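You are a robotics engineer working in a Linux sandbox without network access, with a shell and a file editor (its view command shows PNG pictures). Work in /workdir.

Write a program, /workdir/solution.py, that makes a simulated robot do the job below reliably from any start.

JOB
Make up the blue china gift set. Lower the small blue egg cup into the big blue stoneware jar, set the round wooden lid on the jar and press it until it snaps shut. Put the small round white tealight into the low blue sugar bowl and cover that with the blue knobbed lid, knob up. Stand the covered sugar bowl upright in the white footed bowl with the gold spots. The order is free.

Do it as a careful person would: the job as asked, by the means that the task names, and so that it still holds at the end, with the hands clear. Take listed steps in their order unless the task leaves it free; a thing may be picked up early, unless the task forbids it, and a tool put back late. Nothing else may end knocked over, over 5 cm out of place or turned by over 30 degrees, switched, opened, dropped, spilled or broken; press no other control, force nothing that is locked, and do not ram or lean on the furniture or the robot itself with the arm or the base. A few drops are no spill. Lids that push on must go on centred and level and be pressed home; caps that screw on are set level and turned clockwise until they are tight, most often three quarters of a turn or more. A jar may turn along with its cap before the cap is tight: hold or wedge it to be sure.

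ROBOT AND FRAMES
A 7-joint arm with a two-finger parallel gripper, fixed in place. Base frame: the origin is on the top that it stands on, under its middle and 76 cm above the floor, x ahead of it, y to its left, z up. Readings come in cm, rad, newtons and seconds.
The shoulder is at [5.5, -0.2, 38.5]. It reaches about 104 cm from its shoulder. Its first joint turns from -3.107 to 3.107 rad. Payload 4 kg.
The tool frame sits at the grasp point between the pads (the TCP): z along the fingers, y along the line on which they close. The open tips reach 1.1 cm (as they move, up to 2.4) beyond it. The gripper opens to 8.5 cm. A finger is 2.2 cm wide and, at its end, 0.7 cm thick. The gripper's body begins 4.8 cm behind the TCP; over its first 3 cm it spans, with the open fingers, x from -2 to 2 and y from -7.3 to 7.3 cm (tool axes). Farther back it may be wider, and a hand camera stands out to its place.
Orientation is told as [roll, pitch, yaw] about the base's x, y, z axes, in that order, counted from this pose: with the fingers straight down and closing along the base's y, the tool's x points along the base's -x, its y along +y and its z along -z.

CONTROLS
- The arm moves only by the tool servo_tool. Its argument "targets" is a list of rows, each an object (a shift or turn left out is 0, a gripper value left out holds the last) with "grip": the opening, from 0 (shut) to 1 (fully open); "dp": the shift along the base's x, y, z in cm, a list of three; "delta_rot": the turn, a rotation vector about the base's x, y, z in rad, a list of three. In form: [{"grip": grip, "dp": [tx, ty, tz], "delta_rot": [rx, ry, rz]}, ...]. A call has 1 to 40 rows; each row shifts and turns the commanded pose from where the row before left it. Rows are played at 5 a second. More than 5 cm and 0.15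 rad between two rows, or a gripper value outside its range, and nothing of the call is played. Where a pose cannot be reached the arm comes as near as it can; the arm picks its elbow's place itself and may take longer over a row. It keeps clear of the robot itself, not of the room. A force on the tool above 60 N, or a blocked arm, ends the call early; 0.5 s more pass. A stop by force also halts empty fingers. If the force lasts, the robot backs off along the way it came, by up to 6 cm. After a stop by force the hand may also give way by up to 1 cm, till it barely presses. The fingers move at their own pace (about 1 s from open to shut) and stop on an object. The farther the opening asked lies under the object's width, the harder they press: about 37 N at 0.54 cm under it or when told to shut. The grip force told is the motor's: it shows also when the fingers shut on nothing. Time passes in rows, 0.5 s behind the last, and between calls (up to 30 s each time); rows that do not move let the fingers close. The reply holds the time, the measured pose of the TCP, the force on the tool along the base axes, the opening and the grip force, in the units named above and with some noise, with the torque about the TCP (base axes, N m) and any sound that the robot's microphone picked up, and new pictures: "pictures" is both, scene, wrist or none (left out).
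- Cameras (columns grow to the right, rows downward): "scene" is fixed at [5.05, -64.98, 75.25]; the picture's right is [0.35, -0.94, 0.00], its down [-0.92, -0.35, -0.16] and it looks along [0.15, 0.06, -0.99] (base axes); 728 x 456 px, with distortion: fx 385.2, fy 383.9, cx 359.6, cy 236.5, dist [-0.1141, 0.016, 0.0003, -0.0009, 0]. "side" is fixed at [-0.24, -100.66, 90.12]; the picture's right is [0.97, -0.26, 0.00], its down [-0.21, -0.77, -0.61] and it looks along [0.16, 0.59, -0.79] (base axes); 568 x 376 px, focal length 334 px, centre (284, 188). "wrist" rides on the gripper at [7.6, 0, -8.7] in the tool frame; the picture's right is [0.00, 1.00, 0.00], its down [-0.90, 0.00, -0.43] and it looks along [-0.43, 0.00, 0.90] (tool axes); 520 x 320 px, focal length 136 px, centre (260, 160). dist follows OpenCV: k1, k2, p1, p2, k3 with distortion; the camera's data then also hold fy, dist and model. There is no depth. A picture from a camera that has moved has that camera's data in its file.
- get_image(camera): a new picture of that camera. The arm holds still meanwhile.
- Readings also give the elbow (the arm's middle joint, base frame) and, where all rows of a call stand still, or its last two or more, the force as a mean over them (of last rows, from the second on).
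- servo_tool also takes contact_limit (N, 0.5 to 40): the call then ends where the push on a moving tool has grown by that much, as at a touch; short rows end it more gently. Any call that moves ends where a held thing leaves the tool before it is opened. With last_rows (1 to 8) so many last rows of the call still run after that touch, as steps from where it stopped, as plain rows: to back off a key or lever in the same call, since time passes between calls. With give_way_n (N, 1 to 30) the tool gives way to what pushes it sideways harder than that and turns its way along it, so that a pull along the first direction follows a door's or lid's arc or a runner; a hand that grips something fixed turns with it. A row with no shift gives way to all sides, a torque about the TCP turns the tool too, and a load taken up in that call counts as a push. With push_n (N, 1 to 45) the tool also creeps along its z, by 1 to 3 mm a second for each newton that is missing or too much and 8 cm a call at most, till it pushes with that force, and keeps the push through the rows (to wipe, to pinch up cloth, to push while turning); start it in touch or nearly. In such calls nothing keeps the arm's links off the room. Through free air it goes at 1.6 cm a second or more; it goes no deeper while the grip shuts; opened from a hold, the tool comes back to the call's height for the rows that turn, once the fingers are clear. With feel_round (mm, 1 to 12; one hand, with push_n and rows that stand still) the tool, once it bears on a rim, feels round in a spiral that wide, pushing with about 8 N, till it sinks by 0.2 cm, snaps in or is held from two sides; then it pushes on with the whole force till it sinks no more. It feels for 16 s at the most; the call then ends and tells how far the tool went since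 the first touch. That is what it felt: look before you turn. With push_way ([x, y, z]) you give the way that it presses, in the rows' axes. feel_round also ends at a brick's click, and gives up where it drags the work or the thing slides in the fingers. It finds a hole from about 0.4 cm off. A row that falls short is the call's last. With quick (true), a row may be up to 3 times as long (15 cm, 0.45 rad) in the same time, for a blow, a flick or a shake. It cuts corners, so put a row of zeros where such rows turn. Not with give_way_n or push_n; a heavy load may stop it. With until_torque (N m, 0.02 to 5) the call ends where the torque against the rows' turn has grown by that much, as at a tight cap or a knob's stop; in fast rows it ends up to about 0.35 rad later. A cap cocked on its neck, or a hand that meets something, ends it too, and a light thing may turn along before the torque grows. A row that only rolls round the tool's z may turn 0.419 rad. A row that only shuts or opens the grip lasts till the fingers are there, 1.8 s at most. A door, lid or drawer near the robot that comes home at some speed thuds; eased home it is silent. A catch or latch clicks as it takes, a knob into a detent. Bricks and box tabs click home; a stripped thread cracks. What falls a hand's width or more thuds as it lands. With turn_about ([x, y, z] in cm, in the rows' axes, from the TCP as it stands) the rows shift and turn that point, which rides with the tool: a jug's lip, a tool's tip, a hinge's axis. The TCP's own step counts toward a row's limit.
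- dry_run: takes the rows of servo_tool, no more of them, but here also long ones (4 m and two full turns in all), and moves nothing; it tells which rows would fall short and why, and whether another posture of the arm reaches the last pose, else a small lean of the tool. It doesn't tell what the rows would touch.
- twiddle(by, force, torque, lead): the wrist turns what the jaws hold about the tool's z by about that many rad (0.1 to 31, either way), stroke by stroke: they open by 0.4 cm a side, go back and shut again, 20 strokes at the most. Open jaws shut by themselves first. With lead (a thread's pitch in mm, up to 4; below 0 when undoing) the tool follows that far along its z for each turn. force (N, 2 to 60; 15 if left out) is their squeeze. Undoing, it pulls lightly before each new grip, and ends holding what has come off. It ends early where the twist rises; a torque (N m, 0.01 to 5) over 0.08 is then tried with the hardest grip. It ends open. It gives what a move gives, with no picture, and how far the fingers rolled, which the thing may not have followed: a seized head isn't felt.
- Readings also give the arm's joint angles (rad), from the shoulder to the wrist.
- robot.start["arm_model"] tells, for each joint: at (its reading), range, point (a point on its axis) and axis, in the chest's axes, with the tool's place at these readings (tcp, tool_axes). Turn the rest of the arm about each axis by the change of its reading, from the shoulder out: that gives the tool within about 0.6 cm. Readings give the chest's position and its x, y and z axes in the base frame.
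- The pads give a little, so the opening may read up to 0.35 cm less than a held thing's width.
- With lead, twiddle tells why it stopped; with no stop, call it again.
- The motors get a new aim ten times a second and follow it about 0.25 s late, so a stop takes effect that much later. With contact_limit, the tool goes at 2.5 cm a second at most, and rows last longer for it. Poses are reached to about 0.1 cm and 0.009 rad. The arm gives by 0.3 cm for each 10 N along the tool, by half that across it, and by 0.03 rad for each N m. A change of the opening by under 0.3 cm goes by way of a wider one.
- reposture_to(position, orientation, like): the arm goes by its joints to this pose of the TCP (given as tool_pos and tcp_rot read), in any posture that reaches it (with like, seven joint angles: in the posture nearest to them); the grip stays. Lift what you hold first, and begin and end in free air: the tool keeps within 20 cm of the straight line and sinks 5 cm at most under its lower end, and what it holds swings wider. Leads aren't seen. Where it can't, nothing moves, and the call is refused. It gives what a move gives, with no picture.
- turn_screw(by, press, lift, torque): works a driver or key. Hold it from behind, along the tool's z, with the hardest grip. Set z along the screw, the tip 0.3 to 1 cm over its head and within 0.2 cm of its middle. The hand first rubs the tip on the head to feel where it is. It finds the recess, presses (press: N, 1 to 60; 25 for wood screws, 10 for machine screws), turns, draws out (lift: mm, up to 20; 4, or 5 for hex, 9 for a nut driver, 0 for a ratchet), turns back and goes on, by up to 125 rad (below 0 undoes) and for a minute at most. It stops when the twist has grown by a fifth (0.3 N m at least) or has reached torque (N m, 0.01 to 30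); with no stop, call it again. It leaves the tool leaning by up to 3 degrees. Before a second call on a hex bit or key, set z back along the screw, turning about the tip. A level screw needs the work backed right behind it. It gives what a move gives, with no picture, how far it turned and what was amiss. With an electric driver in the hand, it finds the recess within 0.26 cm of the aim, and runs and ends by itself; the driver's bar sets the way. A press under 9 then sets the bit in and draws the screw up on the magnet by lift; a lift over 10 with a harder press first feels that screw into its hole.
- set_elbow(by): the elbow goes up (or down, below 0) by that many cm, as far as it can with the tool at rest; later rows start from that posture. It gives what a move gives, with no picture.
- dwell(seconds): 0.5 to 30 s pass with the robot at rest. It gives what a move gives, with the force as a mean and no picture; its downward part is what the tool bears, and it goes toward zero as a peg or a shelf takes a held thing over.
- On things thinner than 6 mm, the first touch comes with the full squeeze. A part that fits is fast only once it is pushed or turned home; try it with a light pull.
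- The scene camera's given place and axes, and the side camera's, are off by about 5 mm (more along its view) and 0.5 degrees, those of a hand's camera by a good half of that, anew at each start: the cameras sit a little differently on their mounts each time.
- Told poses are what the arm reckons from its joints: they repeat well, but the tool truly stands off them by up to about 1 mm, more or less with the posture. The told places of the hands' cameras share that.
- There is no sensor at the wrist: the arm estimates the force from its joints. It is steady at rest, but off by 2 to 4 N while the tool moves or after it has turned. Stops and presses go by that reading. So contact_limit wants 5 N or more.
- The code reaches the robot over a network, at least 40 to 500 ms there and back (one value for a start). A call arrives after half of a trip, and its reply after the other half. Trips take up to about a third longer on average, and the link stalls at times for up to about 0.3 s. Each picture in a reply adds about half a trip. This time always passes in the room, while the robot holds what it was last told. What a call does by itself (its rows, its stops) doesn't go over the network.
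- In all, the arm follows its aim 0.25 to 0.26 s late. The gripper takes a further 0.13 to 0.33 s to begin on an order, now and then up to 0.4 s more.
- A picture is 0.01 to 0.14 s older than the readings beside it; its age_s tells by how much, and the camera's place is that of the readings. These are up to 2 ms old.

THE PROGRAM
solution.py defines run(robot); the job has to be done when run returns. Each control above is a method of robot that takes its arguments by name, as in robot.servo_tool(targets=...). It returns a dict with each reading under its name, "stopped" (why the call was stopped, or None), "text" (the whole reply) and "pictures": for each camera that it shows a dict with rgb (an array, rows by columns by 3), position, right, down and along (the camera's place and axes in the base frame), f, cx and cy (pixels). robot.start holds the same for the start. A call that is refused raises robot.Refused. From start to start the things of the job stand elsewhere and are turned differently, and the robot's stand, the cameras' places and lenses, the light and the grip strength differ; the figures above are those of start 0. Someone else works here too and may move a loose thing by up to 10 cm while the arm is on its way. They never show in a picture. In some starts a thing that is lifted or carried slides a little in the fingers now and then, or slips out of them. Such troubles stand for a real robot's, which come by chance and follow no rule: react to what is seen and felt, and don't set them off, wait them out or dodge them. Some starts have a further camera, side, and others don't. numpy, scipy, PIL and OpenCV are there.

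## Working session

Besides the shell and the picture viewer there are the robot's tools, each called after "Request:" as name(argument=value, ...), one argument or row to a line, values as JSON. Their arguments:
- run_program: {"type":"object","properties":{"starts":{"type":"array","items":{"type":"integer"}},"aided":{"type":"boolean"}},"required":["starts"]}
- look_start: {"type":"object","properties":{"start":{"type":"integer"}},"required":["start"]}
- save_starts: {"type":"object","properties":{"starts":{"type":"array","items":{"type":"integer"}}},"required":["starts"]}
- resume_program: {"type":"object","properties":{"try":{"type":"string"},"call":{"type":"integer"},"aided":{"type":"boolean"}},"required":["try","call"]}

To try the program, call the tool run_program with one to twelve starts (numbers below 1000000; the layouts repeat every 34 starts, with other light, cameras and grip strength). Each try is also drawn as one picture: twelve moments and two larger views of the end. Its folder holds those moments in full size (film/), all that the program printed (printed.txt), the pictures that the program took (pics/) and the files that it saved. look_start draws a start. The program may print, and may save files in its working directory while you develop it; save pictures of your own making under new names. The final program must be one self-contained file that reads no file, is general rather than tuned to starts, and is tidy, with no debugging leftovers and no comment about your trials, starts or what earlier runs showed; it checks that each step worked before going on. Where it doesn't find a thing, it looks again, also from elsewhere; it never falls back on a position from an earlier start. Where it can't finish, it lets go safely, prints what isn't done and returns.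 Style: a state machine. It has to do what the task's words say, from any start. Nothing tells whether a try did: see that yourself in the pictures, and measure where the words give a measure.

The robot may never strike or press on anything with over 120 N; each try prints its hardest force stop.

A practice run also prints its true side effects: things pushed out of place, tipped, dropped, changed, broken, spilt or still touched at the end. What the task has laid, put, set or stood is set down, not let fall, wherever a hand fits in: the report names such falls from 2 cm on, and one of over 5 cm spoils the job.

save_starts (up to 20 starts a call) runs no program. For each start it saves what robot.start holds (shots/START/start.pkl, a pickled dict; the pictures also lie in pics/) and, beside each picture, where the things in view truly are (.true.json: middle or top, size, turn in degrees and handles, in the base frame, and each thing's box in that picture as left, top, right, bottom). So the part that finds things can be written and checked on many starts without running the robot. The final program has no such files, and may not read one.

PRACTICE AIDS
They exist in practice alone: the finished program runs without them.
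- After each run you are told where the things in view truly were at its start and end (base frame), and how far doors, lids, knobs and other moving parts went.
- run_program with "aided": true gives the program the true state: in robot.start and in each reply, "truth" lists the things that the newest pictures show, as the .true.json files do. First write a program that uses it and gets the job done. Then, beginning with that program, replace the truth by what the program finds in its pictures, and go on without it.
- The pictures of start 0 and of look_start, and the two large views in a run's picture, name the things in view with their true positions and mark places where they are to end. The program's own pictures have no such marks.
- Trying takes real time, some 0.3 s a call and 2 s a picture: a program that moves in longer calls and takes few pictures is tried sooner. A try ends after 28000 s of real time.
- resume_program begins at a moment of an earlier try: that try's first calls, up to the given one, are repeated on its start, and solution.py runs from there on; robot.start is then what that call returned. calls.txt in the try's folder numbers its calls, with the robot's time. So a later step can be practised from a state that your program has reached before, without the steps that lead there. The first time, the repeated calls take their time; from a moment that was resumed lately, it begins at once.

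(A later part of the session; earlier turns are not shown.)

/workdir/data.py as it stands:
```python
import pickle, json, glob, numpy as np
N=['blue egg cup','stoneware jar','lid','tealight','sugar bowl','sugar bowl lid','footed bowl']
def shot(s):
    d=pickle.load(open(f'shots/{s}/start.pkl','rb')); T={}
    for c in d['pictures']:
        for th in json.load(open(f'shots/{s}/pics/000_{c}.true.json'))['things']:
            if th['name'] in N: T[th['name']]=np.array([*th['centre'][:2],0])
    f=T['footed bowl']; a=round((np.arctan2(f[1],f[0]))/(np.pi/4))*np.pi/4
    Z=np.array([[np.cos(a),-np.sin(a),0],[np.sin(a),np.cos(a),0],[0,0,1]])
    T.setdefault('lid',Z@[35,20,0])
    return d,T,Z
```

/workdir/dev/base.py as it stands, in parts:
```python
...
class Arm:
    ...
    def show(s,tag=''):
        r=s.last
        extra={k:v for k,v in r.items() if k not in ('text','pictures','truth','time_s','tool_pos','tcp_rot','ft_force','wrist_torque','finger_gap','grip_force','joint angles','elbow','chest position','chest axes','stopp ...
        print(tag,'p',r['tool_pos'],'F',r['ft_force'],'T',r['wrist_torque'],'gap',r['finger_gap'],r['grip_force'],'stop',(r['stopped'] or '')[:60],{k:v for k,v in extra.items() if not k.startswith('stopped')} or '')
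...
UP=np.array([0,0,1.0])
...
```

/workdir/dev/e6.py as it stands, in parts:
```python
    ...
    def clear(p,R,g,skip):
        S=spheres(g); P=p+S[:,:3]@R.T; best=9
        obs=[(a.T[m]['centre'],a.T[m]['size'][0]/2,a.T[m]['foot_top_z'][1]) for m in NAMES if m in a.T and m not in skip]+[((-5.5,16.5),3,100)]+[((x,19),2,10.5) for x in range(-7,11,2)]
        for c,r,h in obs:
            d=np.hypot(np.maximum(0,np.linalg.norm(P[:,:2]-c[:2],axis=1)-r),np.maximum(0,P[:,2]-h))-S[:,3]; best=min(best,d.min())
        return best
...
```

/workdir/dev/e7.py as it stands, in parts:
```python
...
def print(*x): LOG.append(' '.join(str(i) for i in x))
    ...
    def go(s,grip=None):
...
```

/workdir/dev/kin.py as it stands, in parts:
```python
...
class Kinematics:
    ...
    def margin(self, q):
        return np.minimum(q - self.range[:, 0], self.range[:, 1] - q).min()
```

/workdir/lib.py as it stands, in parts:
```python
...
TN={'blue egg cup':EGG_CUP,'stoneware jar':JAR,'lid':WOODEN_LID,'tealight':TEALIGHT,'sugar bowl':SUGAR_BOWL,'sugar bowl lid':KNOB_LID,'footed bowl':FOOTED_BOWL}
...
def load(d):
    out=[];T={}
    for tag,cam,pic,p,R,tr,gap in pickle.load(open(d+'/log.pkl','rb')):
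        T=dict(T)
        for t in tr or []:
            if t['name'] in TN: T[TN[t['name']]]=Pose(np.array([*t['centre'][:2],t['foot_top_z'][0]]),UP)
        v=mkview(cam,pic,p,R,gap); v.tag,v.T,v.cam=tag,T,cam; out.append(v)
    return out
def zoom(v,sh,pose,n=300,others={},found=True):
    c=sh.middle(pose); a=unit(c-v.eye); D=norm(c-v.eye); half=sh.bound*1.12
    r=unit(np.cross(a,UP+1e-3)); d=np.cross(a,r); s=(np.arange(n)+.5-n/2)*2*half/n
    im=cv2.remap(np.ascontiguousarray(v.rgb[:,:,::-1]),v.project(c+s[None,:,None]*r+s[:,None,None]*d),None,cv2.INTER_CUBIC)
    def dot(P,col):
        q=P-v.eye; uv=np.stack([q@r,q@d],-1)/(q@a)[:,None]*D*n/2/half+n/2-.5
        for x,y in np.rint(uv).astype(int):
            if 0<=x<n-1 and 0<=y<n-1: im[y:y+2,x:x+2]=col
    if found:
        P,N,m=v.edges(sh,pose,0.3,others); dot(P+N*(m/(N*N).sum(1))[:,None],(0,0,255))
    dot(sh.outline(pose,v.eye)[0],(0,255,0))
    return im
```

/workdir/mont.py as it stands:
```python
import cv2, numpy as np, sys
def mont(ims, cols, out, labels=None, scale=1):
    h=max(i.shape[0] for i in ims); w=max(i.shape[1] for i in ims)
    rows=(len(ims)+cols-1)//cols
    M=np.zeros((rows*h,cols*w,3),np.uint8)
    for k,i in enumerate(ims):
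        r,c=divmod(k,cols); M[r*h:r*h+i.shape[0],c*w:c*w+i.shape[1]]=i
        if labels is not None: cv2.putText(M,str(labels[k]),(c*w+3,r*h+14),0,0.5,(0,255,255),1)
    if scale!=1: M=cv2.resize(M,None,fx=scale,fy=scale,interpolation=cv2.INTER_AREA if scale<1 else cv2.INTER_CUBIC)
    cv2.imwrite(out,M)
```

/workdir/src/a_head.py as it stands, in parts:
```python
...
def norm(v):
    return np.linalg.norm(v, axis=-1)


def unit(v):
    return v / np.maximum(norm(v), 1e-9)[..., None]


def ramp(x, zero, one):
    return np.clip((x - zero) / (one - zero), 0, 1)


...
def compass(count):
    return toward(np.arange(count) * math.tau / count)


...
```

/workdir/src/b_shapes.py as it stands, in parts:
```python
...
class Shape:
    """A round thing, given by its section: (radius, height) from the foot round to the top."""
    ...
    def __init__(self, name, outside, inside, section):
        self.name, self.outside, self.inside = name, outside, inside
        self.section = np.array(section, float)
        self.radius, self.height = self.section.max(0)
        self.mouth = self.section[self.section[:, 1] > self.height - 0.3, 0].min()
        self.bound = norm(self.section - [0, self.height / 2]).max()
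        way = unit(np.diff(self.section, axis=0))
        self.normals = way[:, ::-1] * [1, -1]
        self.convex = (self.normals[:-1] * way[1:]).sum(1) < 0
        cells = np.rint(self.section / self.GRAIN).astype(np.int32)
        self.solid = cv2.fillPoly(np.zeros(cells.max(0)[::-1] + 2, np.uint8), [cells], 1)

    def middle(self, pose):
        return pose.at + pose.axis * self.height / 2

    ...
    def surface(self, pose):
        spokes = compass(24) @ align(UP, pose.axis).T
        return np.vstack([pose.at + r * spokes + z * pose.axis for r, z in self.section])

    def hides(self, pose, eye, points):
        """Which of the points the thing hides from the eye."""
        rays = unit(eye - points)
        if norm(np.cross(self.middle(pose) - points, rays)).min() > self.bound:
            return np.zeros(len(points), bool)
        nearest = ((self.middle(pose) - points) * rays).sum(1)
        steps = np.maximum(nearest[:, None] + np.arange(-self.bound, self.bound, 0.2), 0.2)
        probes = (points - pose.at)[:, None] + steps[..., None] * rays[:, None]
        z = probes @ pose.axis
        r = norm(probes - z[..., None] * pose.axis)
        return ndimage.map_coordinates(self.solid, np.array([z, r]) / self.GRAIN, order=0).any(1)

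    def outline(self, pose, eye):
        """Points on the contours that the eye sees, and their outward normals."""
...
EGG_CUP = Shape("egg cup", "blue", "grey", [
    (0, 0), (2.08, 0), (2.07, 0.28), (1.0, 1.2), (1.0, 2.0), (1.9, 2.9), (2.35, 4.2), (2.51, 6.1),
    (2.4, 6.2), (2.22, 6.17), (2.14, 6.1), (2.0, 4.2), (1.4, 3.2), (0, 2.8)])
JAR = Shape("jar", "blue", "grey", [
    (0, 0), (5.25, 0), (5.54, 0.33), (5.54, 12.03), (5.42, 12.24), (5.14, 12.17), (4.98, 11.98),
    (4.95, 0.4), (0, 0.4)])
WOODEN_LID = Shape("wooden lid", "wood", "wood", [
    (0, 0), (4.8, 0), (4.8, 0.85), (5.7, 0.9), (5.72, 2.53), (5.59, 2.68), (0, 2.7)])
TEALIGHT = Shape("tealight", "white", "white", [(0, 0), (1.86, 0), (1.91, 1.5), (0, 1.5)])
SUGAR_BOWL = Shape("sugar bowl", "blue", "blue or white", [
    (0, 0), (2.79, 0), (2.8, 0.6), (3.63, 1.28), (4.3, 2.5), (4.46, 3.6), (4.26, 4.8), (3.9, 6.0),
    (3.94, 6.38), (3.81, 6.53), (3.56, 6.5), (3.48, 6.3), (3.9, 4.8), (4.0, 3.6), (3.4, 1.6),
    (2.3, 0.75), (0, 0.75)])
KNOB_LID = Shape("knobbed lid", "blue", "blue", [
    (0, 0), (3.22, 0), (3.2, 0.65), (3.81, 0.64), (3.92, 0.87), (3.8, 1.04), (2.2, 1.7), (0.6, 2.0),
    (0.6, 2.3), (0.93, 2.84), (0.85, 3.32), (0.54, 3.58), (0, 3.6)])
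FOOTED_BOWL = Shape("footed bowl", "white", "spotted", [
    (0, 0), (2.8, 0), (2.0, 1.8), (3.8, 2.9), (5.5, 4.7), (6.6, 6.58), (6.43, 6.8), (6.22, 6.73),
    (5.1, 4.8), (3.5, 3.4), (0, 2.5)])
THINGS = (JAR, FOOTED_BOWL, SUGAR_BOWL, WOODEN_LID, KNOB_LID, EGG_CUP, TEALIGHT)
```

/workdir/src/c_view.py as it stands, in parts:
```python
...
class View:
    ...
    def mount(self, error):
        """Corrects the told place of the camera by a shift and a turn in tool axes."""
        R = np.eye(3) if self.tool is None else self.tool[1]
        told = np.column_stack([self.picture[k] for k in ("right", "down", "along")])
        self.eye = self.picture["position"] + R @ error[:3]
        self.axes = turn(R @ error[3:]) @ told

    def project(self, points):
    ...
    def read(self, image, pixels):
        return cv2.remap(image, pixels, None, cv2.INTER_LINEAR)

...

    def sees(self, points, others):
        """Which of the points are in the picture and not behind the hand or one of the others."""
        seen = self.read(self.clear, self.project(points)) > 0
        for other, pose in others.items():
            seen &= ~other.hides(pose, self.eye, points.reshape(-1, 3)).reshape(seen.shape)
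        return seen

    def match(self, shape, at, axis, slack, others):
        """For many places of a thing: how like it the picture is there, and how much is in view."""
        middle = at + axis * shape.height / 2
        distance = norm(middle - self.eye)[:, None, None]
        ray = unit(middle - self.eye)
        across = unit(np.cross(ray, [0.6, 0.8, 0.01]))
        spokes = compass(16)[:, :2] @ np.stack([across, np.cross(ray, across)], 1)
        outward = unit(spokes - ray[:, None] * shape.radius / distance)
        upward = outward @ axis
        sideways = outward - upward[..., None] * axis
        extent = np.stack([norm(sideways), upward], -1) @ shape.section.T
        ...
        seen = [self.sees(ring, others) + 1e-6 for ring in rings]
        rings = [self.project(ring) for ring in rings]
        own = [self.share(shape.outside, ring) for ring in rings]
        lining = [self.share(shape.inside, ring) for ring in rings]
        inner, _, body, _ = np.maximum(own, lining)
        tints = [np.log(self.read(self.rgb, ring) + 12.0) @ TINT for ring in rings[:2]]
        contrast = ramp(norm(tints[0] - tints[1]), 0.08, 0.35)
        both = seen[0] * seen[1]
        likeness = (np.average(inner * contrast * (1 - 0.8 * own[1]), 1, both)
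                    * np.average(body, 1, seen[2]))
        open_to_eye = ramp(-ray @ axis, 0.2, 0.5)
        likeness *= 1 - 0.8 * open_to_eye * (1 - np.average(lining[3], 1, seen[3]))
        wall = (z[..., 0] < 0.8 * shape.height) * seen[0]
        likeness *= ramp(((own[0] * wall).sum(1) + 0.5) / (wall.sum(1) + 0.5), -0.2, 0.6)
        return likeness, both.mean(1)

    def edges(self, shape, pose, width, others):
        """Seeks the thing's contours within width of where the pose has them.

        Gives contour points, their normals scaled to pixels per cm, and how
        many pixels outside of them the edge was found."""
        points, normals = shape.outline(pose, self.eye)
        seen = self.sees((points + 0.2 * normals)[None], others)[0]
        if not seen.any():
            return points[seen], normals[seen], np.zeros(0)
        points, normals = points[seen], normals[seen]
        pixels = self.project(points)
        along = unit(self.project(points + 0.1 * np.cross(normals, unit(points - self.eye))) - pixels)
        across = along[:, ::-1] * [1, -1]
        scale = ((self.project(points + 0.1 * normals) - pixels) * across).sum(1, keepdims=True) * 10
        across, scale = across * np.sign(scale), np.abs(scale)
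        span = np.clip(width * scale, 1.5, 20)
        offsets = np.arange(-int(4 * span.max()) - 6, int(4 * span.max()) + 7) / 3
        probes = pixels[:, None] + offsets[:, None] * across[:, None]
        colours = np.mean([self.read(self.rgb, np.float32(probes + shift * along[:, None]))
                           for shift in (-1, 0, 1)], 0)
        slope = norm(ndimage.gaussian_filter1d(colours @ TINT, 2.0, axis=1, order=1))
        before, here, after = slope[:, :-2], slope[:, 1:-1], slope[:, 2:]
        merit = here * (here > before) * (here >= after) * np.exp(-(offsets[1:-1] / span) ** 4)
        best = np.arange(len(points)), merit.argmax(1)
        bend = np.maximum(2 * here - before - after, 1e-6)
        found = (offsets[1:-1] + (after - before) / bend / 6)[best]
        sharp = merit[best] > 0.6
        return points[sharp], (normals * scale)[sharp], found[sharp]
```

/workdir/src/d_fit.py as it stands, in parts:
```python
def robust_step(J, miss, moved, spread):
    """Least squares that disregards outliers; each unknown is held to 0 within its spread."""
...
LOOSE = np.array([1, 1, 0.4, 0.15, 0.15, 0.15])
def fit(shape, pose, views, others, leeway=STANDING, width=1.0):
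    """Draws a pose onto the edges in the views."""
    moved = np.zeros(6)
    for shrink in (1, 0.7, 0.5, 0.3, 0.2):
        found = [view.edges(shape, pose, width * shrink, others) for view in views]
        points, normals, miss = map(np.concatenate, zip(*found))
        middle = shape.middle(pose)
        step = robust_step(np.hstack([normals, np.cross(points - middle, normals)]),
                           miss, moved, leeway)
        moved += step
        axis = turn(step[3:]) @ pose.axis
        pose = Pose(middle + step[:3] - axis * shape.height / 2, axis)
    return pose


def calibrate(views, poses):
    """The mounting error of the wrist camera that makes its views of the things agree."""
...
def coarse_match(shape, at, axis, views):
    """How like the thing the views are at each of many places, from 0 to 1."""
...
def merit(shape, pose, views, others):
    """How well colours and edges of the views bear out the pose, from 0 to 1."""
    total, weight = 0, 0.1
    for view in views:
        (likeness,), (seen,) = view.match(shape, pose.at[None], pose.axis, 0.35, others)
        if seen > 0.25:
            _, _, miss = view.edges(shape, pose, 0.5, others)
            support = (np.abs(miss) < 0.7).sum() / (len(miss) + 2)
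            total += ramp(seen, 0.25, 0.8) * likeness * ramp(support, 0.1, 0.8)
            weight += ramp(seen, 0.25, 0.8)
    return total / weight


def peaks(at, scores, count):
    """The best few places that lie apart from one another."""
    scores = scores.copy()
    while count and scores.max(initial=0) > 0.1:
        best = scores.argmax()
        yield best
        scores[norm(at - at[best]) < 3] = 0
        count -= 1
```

View /workdir/v/a.png

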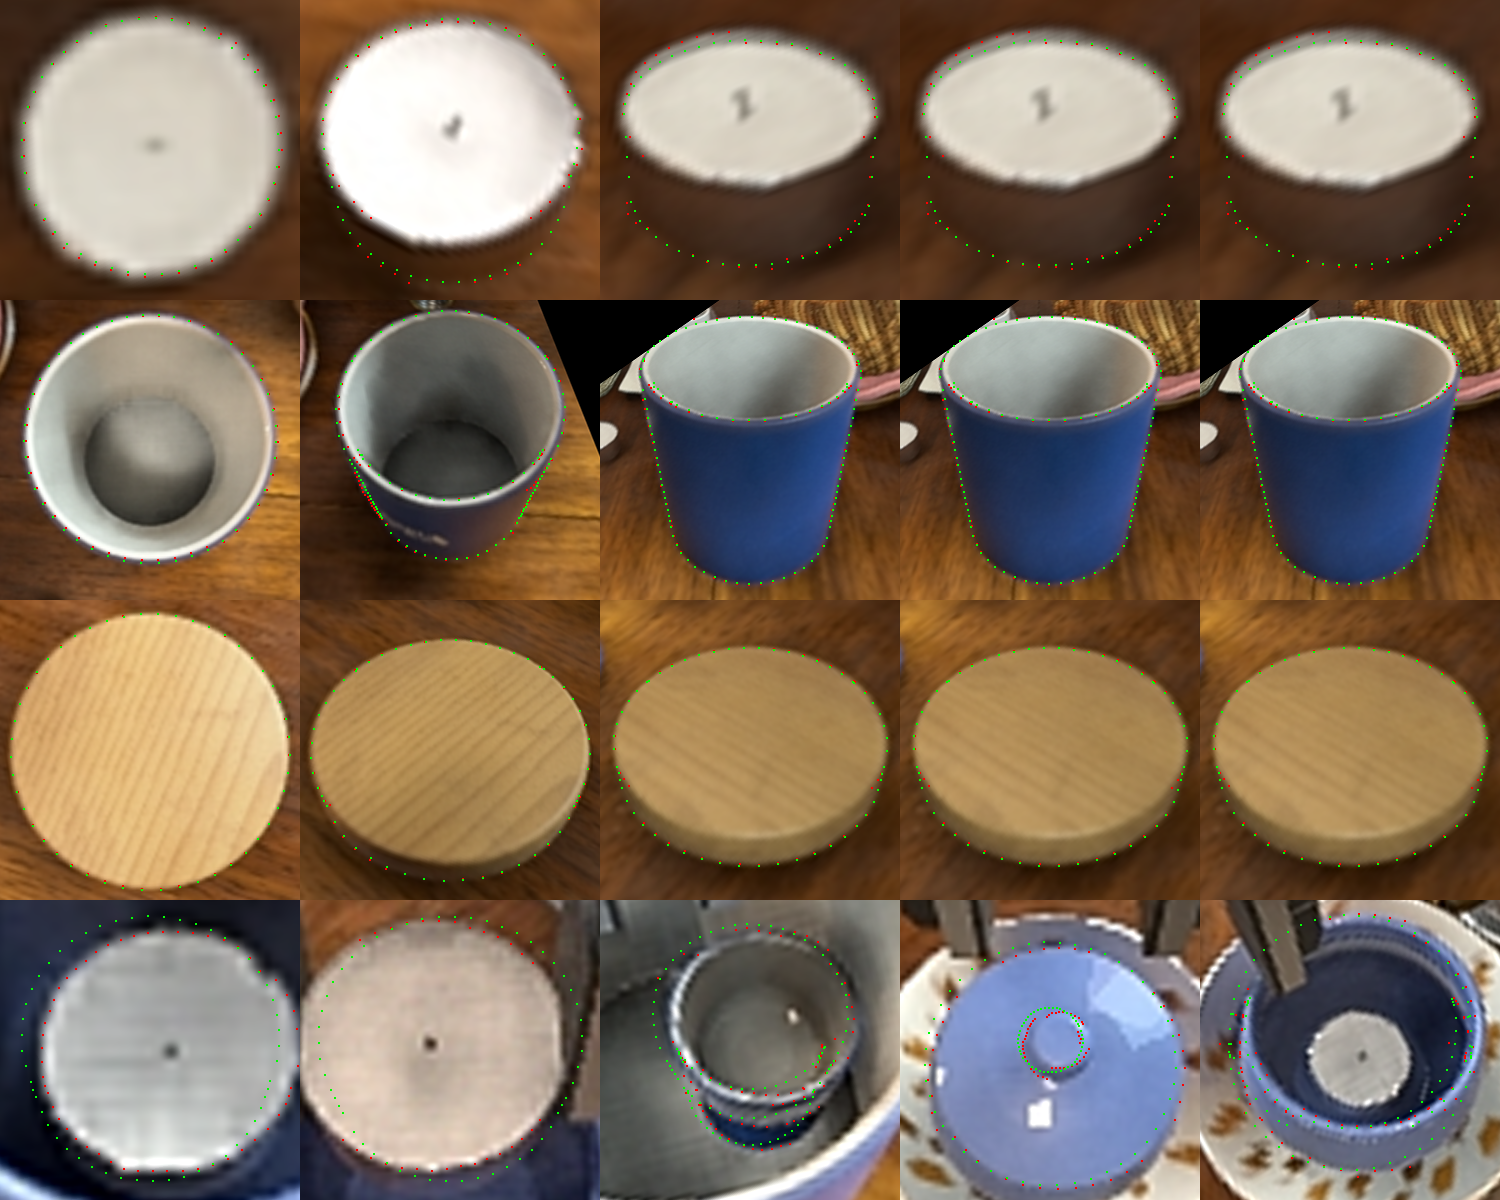

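```bash
cd /workdir && python - <<'E'
s=open('src/b_shapes.py').read()
s=s.replace('''TEALIGHT = Shape("tealight", "white", "white", [(0, 0), (1.86, 0), (1.91, 1.5), (0, 1.5)])''','''# The tealight's tin mirrors what is round it, so only its white top is modelled.
TEALIGHT = Shape("tealight", "white", "white", [(0, 1.42), (1.88, 1.42), (1.88, 1.5), (0, 1.5)])''')
s=s.replace('''        self.bound = norm(self.section - [0, self.height / 2]).max()
''','''        self.waist = (self.section[0, 1] + self.height) / 2
        self.bound = norm(self.section - [0, self.waist]).max()
''')
s=s.replace("pose.axis * self.height / 2","pose.axis * self.waist")
s=s.replace('''    def hides(self''','''    def column(self, pose):
        """Middle, radius and top of the upright cylinder that holds the thing."""
        middle, points = self.middle(pose), self.surface(pose)
        return middle, norm((points - middle) * FLAT).max(), points[:, 2].max()

    def hides(self''')
s+='''# Where each thing belongs: its holder, and the height of its foot over the holder's.
SEATS = {TEALIGHT: (SUGAR_BOWL, 0.75), SUGAR_BOWL: (FOOTED_BOWL, 3.05),
         KNOB_LID: (SUGAR_BOWL, 5.85), EGG_CUP: (JAR, 0.4), WOODEN_LID: (JAR, 11.35)}
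COVERS = {TEALIGHT: KNOB_LID, EGG_CUP: WOODEN_LID}

# A grip closes on a point (offset from the thing's axis, height over its foot) that lies depth
# behind the fingertips. Then the openings: on the thing, to come up to it, and to let it go.
Grip = namedtuple("Grip", "offset height depth width wide loose")
GRIPS = {TEALIGHT: Grip(0, 1.0, 0.6, 3.8, 5.2, 4.25),
         SUGAR_BOWL: Grip(3.65, 5.8, 0.9, 0.65, 2.8, 2.2),
         KNOB_LID: Grip(0, 2.95, 0.8, 1.95, 3.4, 2.8),
         EGG_CUP: Grip(2.15, 5.4, 0.85, 0.65, 2.0, 1.3)}
# Grips across a thing that has fallen over, to stand it up again.
RIGHTING_GRIPS = {TEALIGHT: [Grip(0, 0.75, 0.8, 3.8, 5.5, 5.0)],
                  SUGAR_BOWL: [Grip(0, 6.6, 0.7, 7.8, 8.5, 8.5), Grip(0, 0.2, 0.6, 5.6, 8.0, 8.0)],
                  KNOB_LID: [Grip(0, 0.87, 0.6, 7.8, 8.5, 8.5)],
                  EGG_CUP: [Grip(0, 4.6, 1.0, 4.8, 7.0, 6.0), Grip(0, 0.2, 0.8, 4.2, 6.0, 6.0)]}

'''
open('src/b_shapes.py','w').write(s)
s=open('src/c_view.py').read()
s=s.replace("axis * shape.height / 2","axis * shape.waist")
s=s.replace('''(1 - 0.8 * own[1]), 1, both)
''','''(1 - 0.8 * own[1]), 1, both) ** 1.3
''')
s=s.replace('''    def sees(self''','''    def bare_table(self):
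        """The pixels that show the table's top: its colour, and no rougher than its grain."""
        square = np.ones((3, 3), np.uint8)
        shade = np.log(cv2.GaussianBlur(self.rgb[..., 1].astype(np.float32), (0, 0), 0.7) + 25)
        brown = cv2.erode(np.float32(self.classes["table"] > 60) * self.clear, square)
        core = cv2.erode(brown, square)
        if not core.any():
            return np.uint8(core)
        steps = cv2.morphologyEx(shade, cv2.MORPH_GRADIENT, square) * core
        rough = cv2.blur(steps, (9, 9)) / (cv2.blur(core, (9, 9)) + 1e-6)
        bare = np.uint8(brown * (rough < 2 * np.percentile(rough[core > 0], 40)))
        bare = cv2.morphologyEx(bare, cv2.MORPH_OPEN, square, iterations=2)
        _, patches, sizes, _ = cv2.connectedComponentsWithStats(bare)
        return bare * (sizes[:, cv2.CC_STAT_AREA] > 300)[patches]

    def sees(self''')
i=s.index('    def edges(self')
s=s[:i]+'''    def edges(self, points, normals, width, others):
        """Seeks edges within width of the points of a contour.

        Gives the points that have one, their normals scaled to pixels per cm,
        and how many pixels outside of them the edge lies."""
'''+s[s.index('        seen = self.sees((points + 0.2'):]
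s=s.rstrip()+'''

    def contours(self, shape, pose, width, others):
        return self.edges(*shape.outline(pose, self.eye), width, others)

'''
open('src/c_view.py','w').write(s)
s=open('src/d_fit.py').read()
s=s.replace("axis * shape.height / 2","axis * shape.waist").replace('view.edges(','view.contours(')
s=s.replace('''def peaks(''','''def best_fit(shape, pose, views, others):
    """Merit and pose of the best fit near a pose. One that is off the table may also tilt."""
    if abs(pose.at[2]) < 0.01 and pose.axis[2] > 0.9999:
        fits = [Pose(fit(shape, pose, views, others).at * FLAT, UP)]
    else:
        shifts = np.vstack([np.zeros(3), np.eye(3), -np.eye(3)]) * 0.6
        fits = [fit(shape, Pose(pose.at + shift, pose.axis), views, others, LOOSE, 0.7)
                for shift in shifts]
    return max(((merit(shape, found, views, others), found) for found in fits), key=lambda f: f[0])


def peaks(''')
s=s.replace('''support = (np.abs(miss) < 0.7).sum() / (len(miss) + 2)''','''support = np.exp(-(miss / 0.8) ** 2).sum() / (len(miss) + 2)''').replace("ramp(support, 0.1, 0.8)","max(support - 0.1, 0) / 0.7").replace("total, weight = 0, 0.1","total, weight = 0, 0.15").replace("the pose, from 0 to 1","the pose: about 1 at best")
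open('src/d_fit.py','w').write(s)
s=open('lib.py').read().replace('v.edges(','v.contours('); open('lib.py','w').write(s)
E
cat > src/e_room.py <<'E'

# ---------------------------------------------------------------- the room

PLATE = np.array([(-9, -13), (12, 21)]), 10.5  # the robot's stand: corners and top of its plate
POST = np.array([-5.5, 16.5, 0]), 2.5, 200     # and middle, radius and top of its post
TALLEST = 17                                   # height taken for what could not be seen round
SURE = 0.4                                     # merit from which a thing counts as seen


def disc(radius):
    x = np.arange(-int(radius), int(radius) + 1)
    return np.uint8(np.hypot(x[:, None], x) <= radius)


class Room:
    """What the cameras have shown: the things' poses, and a height map of all else."""

    HALF = 115  # the map has cells of 1 cm, this many to each side of the robot

    def __init__(self):
        cells = np.arange(-self.HALF, self.HALF + 1.0)
        self.ground = np.stack(np.meshgrid(cells, cells, [0.0], indexing="ij"), -1)[:, :, 0]
        self.poses = {}
        self.clutter = np.full(self.ground.shape[:2], float(TALLEST))
        self.table = np.ones(self.clutter.shape, bool)
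        self.bare = self.table
        self.distance = None

    def besides(self, *shapes):
        return {shape: pose for shape, pose in self.poses.items() if shape not in shapes}

    def seat(self, shape):
        holder, height = SEATS[shape]
        at, axis = self.poses[holder]
        return Pose(at + height * axis, axis)

    def lookup(self, chart, points):
        cells = np.clip(np.rint(points[..., :2]).astype(int) + self.HALF, 0, 2 * self.HALF)
        return chart[cells[..., 0], cells[..., 1]]

    def chart(self, views):
        """Carves the height map: space is free where bare table is seen through it."""
        bare, seen = np.zeros((2, TALLEST + 3, *self.clutter.shape))
        for view in views:
            table = view.bare_table()
            for z in range(len(bare)):
                pixels = view.project(self.ground + UP * z)
                bare[z] += view.read(table, pixels)
                seen[z] += view.read(view.clear, pixels)
        free = bare >= np.maximum(1, 0.25 * seen)
        free = free[:-2] & free[1:-1] & free[2:]
        free[-1] = True
        heights = free.argmax(0).astype(float)
        for shape, pose in self.poses.items():
            middle, radius, _ = shape.column(pose)
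            heights[norm((self.ground - middle) * FLAT) < radius + 1.2] = 0
        patches, _ = ndimage.label(ndimage.binary_opening(heights == 0, disc(1.5)))
        places = np.array([pose.at for pose in self.poses.values()])
        self.bare = np.isin(patches, self.lookup(patches, places)) & (patches > 0)
        hull = cv2.convexHull(cv2.findNonZero(np.uint8(self.bare)))
        self.table = cv2.fillConvexPoly(np.zeros(heights.shape, np.uint8), hull, 1) > 0
        self.clutter = cv2.dilate(ndimage.grey_opening(heights * self.table, 4), disc(1))
        (x0, y0), (x1, y1) = PLATE[0] + self.HALF
        self.clutter[x0:x1 + 1, y0:y1 + 1] = PLATE[1]
        self.distance = ndimage.distance_transform_edt(
            np.arange(TALLEST + 6) >= self.clutter[..., None])

    def heights(self, margin, *without):
        """The height map with the things on it, all widened by the margin."""
        heights = cv2.dilate(self.clutter, disc(margin))
        for shape, pose in self.besides(*without).items():
            middle, radius, top = shape.column(pose)
            under = norm((self.ground - middle) * FLAT) < radius + margin
            heights[under] = np.maximum(heights[under], top)
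        return heights

    def crowding(self, points, *without):
        """A cost for each set of points that grows as they come near anything."""
        cells = np.moveaxis(points + self.HALF * FLAT, -1, 0)
        near = ramp(ndimage.map_coordinates(self.distance, cells, order=1, mode="nearest"), 3, 0)
        cost = 3 * (near ** 2).max(-1) + 20 * (near ** 2).mean(-1)
        columns = [shape.column(pose) for shape, pose in self.besides(*without).items()]
        for middle, radius, top in columns + [POST]:
            gap = np.maximum(norm((points - middle) * FLAT) - radius, points[..., 2] - top)
            cost += 2 * np.maximum(1.5 - gap.min(-1), 0) ** 2
        return cost

    def route(self, start, goal, radius, reach, *without):
        """A way over the table that keeps to low ground, as points about 1 cm apart."""
        out = norm(self.ground)
        inland = cv2.erode(np.uint8(self.table), disc(radius + 1))
        toll = (1 + 0.4 * self.heights(radius, *without) + 3 * (1 - inland) + 20 * ~self.table
                + 20 * (out < 32) + 20 * ramp(out, reach, reach + 3)).ravel()
        side = len(self.ground)
        links = sparse.diags([(toll[k:] + toll[:-k]) * length for k, length in
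                              ((1, 1), (side - 1, 1.41), (side, 1), (side + 1, 1.41))],
                             (1, side - 1, side, side + 1), format="csr")
        first, last = self.lookup(np.arange(side ** 2).reshape(side, side), np.array([start, goal]))
        _, onward = dijkstra(links, False, last, return_predecessors=True)
        cells = [first]
        while cells[-1] != last:
            cells.append(onward[cells[-1]])
        way = self.ground.reshape(-1, 3)[cells]
        way = ndimage.gaussian_filter1d(way, 2, axis=0, mode="nearest")
        return np.vstack([start * FLAT, way[1:-1], goal * FLAT])

    def free_spot(self, near, radius, *without):
        """The nearest place on the table with that much room, or else with the most."""
        room = ndimage.distance_transform_edt(self.table & (self.heights(0, *without) < 0.5))
        cost = norm(self.ground - near * FLAT) + 20 * np.maximum(radius - room, 0)
        return self.ground.reshape(-1, 3)[cost.argmin()]

    def table_edge(self, near, views):
        """A point on the table's edge next to a place, and the direction out over it."""
        bare = self.ground[self.bare & (norm(self.ground - near) < 50)] - near * FLAT
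        extent = np.percentile(bare @ compass(180).T, 99.5, axis=0)
        out = compass(180)[extent.argmin()]
        point = near * FLAT + out * (extent.min() + 1)
        for width in (3, 2, 1, 0.5):
            along = np.cross(UP, out)
            points = point + np.linspace(-20, 20, 80)[:, None] * along
            found = [view.edges(points, np.tile(out, (80, 1)), width, self.poses) for view in views]
            points, normals, miss = map(np.concatenate, zip(*found))
            J = (normals @ out)[:, None] * np.vander((points - point) @ along, 2)
            slant, shift = robust_step(J, miss, np.zeros(2), np.array([0.05, 2]))
            point, out = point + shift * out, unit(out - slant * along)
        return point, out

    def confirm(self, shape, views):
        """Whether the thing is seen about where it was taken to be; if so, refines its pose."""
        score, pose = best_fit(shape, self.poses[shape], views, self.besides(shape))
        if score > SURE:
            self.poses[shape] = pose
        return score > SURE

    def in_view(self, shape, views):
        """The largest share of the thing's outline that one of the views should show."""
        at, axis = self.poses[shape]
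        return max(view.match(shape, at[None], axis, 0.35, self.besides(shape))[1][0]
                   * (norm(at - view.eye) < 45) for view in views)

    def candidates(self, shape, views, near=None, tumbled=False):
        """Rough poses at which the views look like the thing, the likeliest first."""
        ground = self.ground[norm(self.ground) < 105 if near is None
                             else norm(self.ground - near * FLAT) < 15]
        axes, levels = [UP], [ground]
        if tumbled:
            axes = [UP * math.cos(tilt) + spoke * math.sin(tilt)
                    for tilt in np.linspace(0, math.pi, 9)
                    for spoke in compass(1 + int(15 * math.sin(tilt)))]
            raised = ground[self.lookup(self.heights(2, shape), ground) > 0]
            levels += [raised + UP * z for z in (1.5, 3)]
        if shape in SEATS and SEATS[shape][0] in self.poses:
            levels.append(self.seat(shape).at + self.ground[norm(self.ground) < 3.5])
        places, found = np.vstack(levels), []
        for axis in axes:
            lowest = min(shape.surface(Pose(np.zeros(3), axis))[:, 2].min(), 0)
            middles = (places + UP * (axis[2] * shape.waist - lowest))[:, None]
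            votes = sum(view.vote(shape, middles) for view in views)
            middles = middles[votes > 0]
            if len(middles):
                scores = coarse_match(shape, middles - axis * shape.waist, axis, views)
                found += [(scores[i], Pose(middles[i] - axis * shape.waist, axis))
                          for i in peaks(middles, scores, 2 if tumbled else 5)]
        return sorted(found, key=lambda f: -f[0])[:24]

    def search(self, shape, views, near=None, tumbled=False):
        """Whether the thing is seen, anywhere or near a place; if so, notes its pose."""
        others = self.besides(shape)
        rough = self.candidates(shape, views, near)
        if tumbled:
            rough += self.candidates(shape, views, near, True)
        best = SURE
        for _, pose in rough:
            score, pose = best_fit(shape, pose, views, others)
            score *= 1 if pose.at[2] == 0 else 0.88
            if score > best and all(norm(shape.middle(pose) - other.middle(place)) > 1.5
                                    for other, place in others.items() if other is not TEALIGHT
                                    and shape is not TEALIGHT):
                best, self.poses[shape] = score, pose
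        return best > SURE

    def follow_up(self, views, held=None):
        """Notes the new places of things on the table that are no longer where they were."""
        for shape, pose in self.besides(held).items():
            if (pose.at[2] == 0 and self.in_view(shape, views) > 0.7
                    and merit(shape, pose, views, self.besides(shape)) < SURE / 2):
                self.search(shape, views, pose.at)

E
python - <<'E'
s=open('/workdir/src/c_view.py').read()
s=s.replace('''    def match(self''','''    def vote(self, shape, middles):
        """For places of a thing's middle: above 0 where its colour shows, below where another does."""
        pixels = np.rint(self.project(middles)).astype(int)
        u, v = np.clip(pixels, 0, np.subtract(self.clear.shape[::-1], 1)).T
        share = np.maximum(self.classes[shape.outside][v, u], self.classes[shape.inside][v, u]) / 255
        return (share - 0.4) * self.clear[v, u] / norm(middles - self.eye)

    def match(self''')
open('/workdir/src/c_view.py','w').write(s)
s=open('/workdir/src/e_room.py').read()
s=s.replace("(places + UP * (axis[2] * shape.waist - lowest))[:, None]","places + UP * (axis[2] * shape.waist - lowest)")
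open('/workdir/src/e_room.py','w').write(s)
E
cat > t6.py <<'E'
from lib import *
import data
np.set_printoptions(precision=2,suppress=True,linewidth=200)
ims=[];C=pickle.load(open('v/cal.pkl','rb'))
for d in sorted(glob.glob('runs/012*')):
    L=load(d); A=[v for v in L if v.tag in('survey','start') and v.cam!='side']; _,T,Z=data.shot(int(d.split('start')[1])); T={TN[k]:v for k,v in T.items()}
    V=[v for v in A if v.tag=='survey' and v.cam=='wrist']; t=time.time()
    r=Room()
    rough={sh:c[0][1] for sh in THINGS if sh.outside!='white' for c in [r.candidates(sh,V)] if c}
    e=calibrate(V,rough)
    for v in L:
        if v.tool: v.mount(e)
    o=[r.search(sh,V) for sh in THINGS]
    r.chart(A)
    p,n=r.table_edge(T[WOODEN_LID],V[-3:])
    print(d[-2:],(e-C[d])[:3],np.array([[merit(sh,r.poses[sh],V,r.besides(sh)),norm(r.poses[sh].at-T[sh])] if sh in r.poses else [0,9] for sh in THINGS]).T.ravel(),Z.T@p,Z.T@n,round(time.time()-t))
    X,Y=np.meshgrid(np.arange(-10,120,.25),np.arange(40,-40,-.25)); P=np.stack([X,Y,0*X],-1)@Z.T
    im=cv2.applyColorMap(np.uint8(r.lookup(r.heights(0),P)*13),cv2.COLORMAP_JET); im[~r.lookup(r.table,P)]//=3
    for a,b in ((TEALIGHT,SUGAR_BOWL),(SUGAR_BOWL,FOOTED_BOWL),(KNOB_LID,FOOTED_BOWL),(EGG_CUP,JAR)):
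        w=r.route(T[a],T[b],max(a.radius+2,5),90,a,*([SUGAR_BOWL] if a is KNOB_LID else []))@Z
        cv2.polylines(im,[np.int32(np.stack([(w[:,0]+10)*4,(40-w[:,1])*4],-1))],False,(255,255,255))
    ims.append(im)
mont(ims,3,'v/a.png')
E
rm v/a.png; python t6.py
```

```text
14 [0.   0.05 0.02] [0.52 0.79 0.85 0.5  0.85 0.61 1.05 0.09 0.1  0.06 0.03 0.02 0.06 0.11] [34.83 29.95  0.  ] [-0.  1.  0.] 12
22 [ 0.01 -0.02  0.03] [0.46 0.68 0.88 0.68 0.63 0.53 1.09 0.12 0.2  0.14 0.15 0.12 0.3  0.08] [35.  30.1  0. ] [0. 1. 0.] 10
27 [-0.01 -0.02  0.03] [0.44 0.76 0.75 0.66 0.62 0.63 1.03 0.11 0.12 0.17 0.09 0.12 0.1  0.1 ] [35.   29.84  0.  ] [-0.  1.  0.] 11
t3 [ 0.05 -0.04  0.04] [0.43 0.67 0.83 0.6  0.59 0.67 1.07 0.13 0.08 0.16 0.18 0.14 0.21 0.08] [35.  30.1  0. ] [0. 1. 0.] 11
30 [ 0.04 -0.05  0.04] [0.   0.59 0.7  0.67 0.55 0.65 0.67 9.   0.21 0.21 0.16 0.27 0.14 0.29] [34.83 29.73  0.  ] [-0.  1.  0.] 11
t5 [-0.01 -0.01  0.04] [0.   0.78 0.82 0.83 0.82 0.5  0.9  9.   0.09 0.08 0.09 0.08 0.06 0.11] [35.35 29.98  0.  ] [-0.  1.  0.] 9
```

View /workdir/v/a.png

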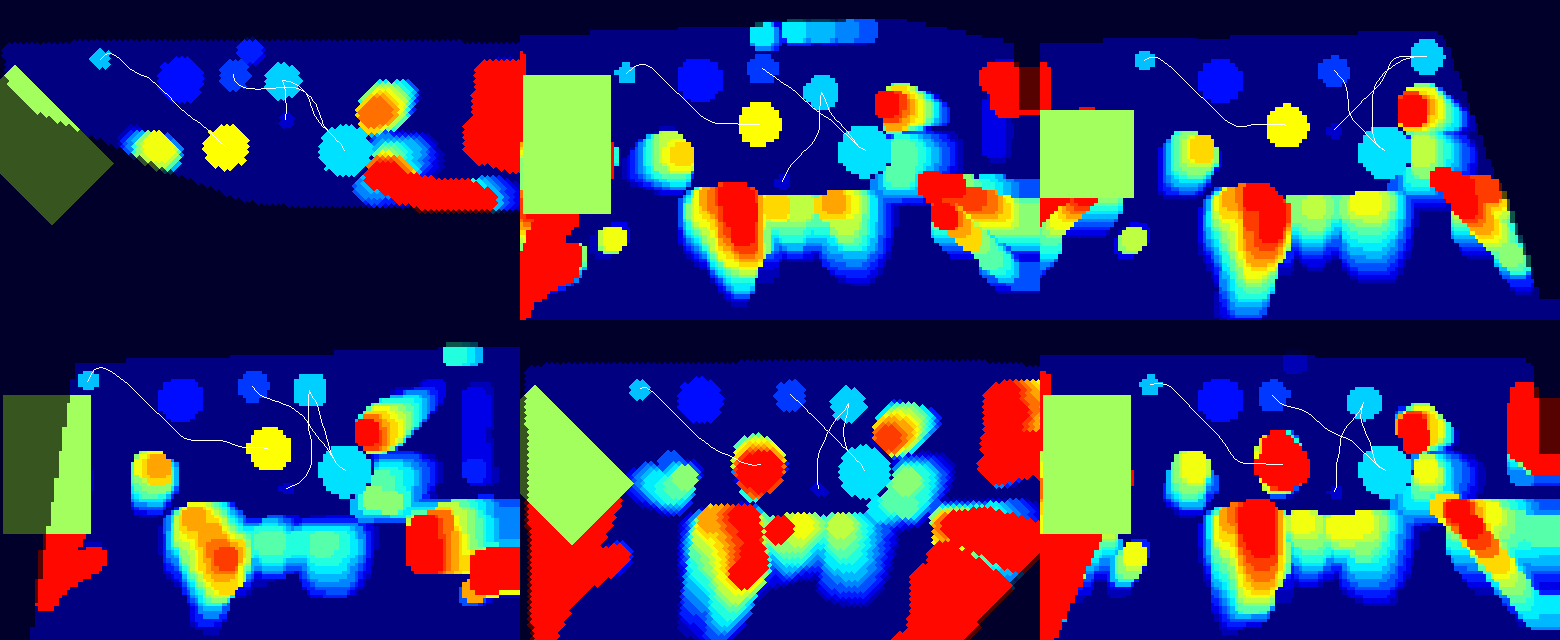

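```bash
cd /workdir && cat > t7.py <<'E'
import lib
from lib import *
np.set_printoptions(precision=2,suppress=True,linewidth=200)
s=open('src/c_view.py').read().replace("        return likeness, both.mean(1)","        self.dbg=[np.average(x,1,w)[0] for x,w in ((inner,both),(contrast,both),(1-own[1],both),(body,seen[2]),(lining[3],seen[3]))]+[(((own[0] * wall).sum(1) + 0.5) / (wall.sum(1) + 0.5))[0]]\n        return likeness, both.mean(1)")
exec(s,lib.__dict__)
C=pickle.load(open('v/cal.pkl','rb'))
print('inner contrast notown body lining wall like support'); O={}
for d in sorted(glob.glob('runs/012*')):
    V=[v for v in load(d) if v.tag=='survey' and v.cam=='wrist']
    for v in V: v.mount(C[d])
    T=V[-1].T
    for sh in (JAR,WOODEN_LID,EGG_CUP,KNOB_LID):
        o={k:v for k,v in T.items() if k is not sh}; p=fit(sh,T[sh],V,o); R=[]
        for v in V:
            l,s=v.match(sh,p.at[None],UP,.35,o)
            if s>.5: m=v.contours(sh,p,.5,o)[2]; R.append(v.dbg+[l[0],np.exp(-(m/.8)**2).mean()])
        O.setdefault(sh.name,[]).append(np.mean(R,0))
for k in O: print(k);print(np.array(O[k]))
E
python t7.py
```

```text
inner contrast notown body lining wall like support
jar
[[0.88 0.98 1.   0.98 0.99 0.56 0.67 0.67]
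 [0.95 0.92 1.   0.98 0.99 0.49 0.53 0.71]
 [0.83 1.   1.   0.96 0.96 0.39 0.52 0.69]
 [0.87 0.98 0.98 0.98 0.97 0.64 0.63 0.64]
 [0.89 0.93 1.   0.92 0.95 0.52 0.54 0.6 ]
 [0.8  0.94 1.   0.79 0.86 0.33 0.33 0.59]]
wooden lid
[[0.72 0.95 0.79 0.94 0.91 0.6  0.53 0.83]
 [0.85 0.95 0.89 0.99 1.   0.75 0.71 0.82]
 [0.8  0.97 0.92 0.98 1.   0.66 0.64 0.9 ]
 [0.78 0.97 0.84 0.93 0.84 0.66 0.62 0.81]
 [0.83 0.98 0.84 0.93 0.88 0.76 0.66 0.79]
 [0.91 0.98 0.97 1.   1.   0.81 0.81 0.88]]
egg cup
[[0.99 0.93 1.   0.94 0.97 0.99 0.83 0.64]
 [1.   0.93 1.   0.83 0.93 1.   0.71 0.67]
 [1.   0.91 1.   0.95 0.98 1.   0.83 0.68]
 [1.   0.93 1.   0.95 1.   0.99 0.86 0.67]
 [1.   0.95 1.   0.95 1.   1.   0.9  0.63]
 [0.97 0.91 1.   0.86 0.83 1.   0.65 0.64]]
knobbed lid
[[0.96 1.   1.   1.   1.   0.96 0.95 0.77]
 [0.95 1.   1.   0.99 0.8  0.96 0.77 0.74]
 [0.95 1.   1.   0.99 0.94 0.95 0.87 0.64]
 [0.93 1.   1.   0.99 0.78 0.94 0.74 0.72]
 [0.96 1.   1.   1.   0.75 0.96 0.74 0.61]
 [0.99 1.   1.   1.   0.91 0.99 0.92 0.77]]
```

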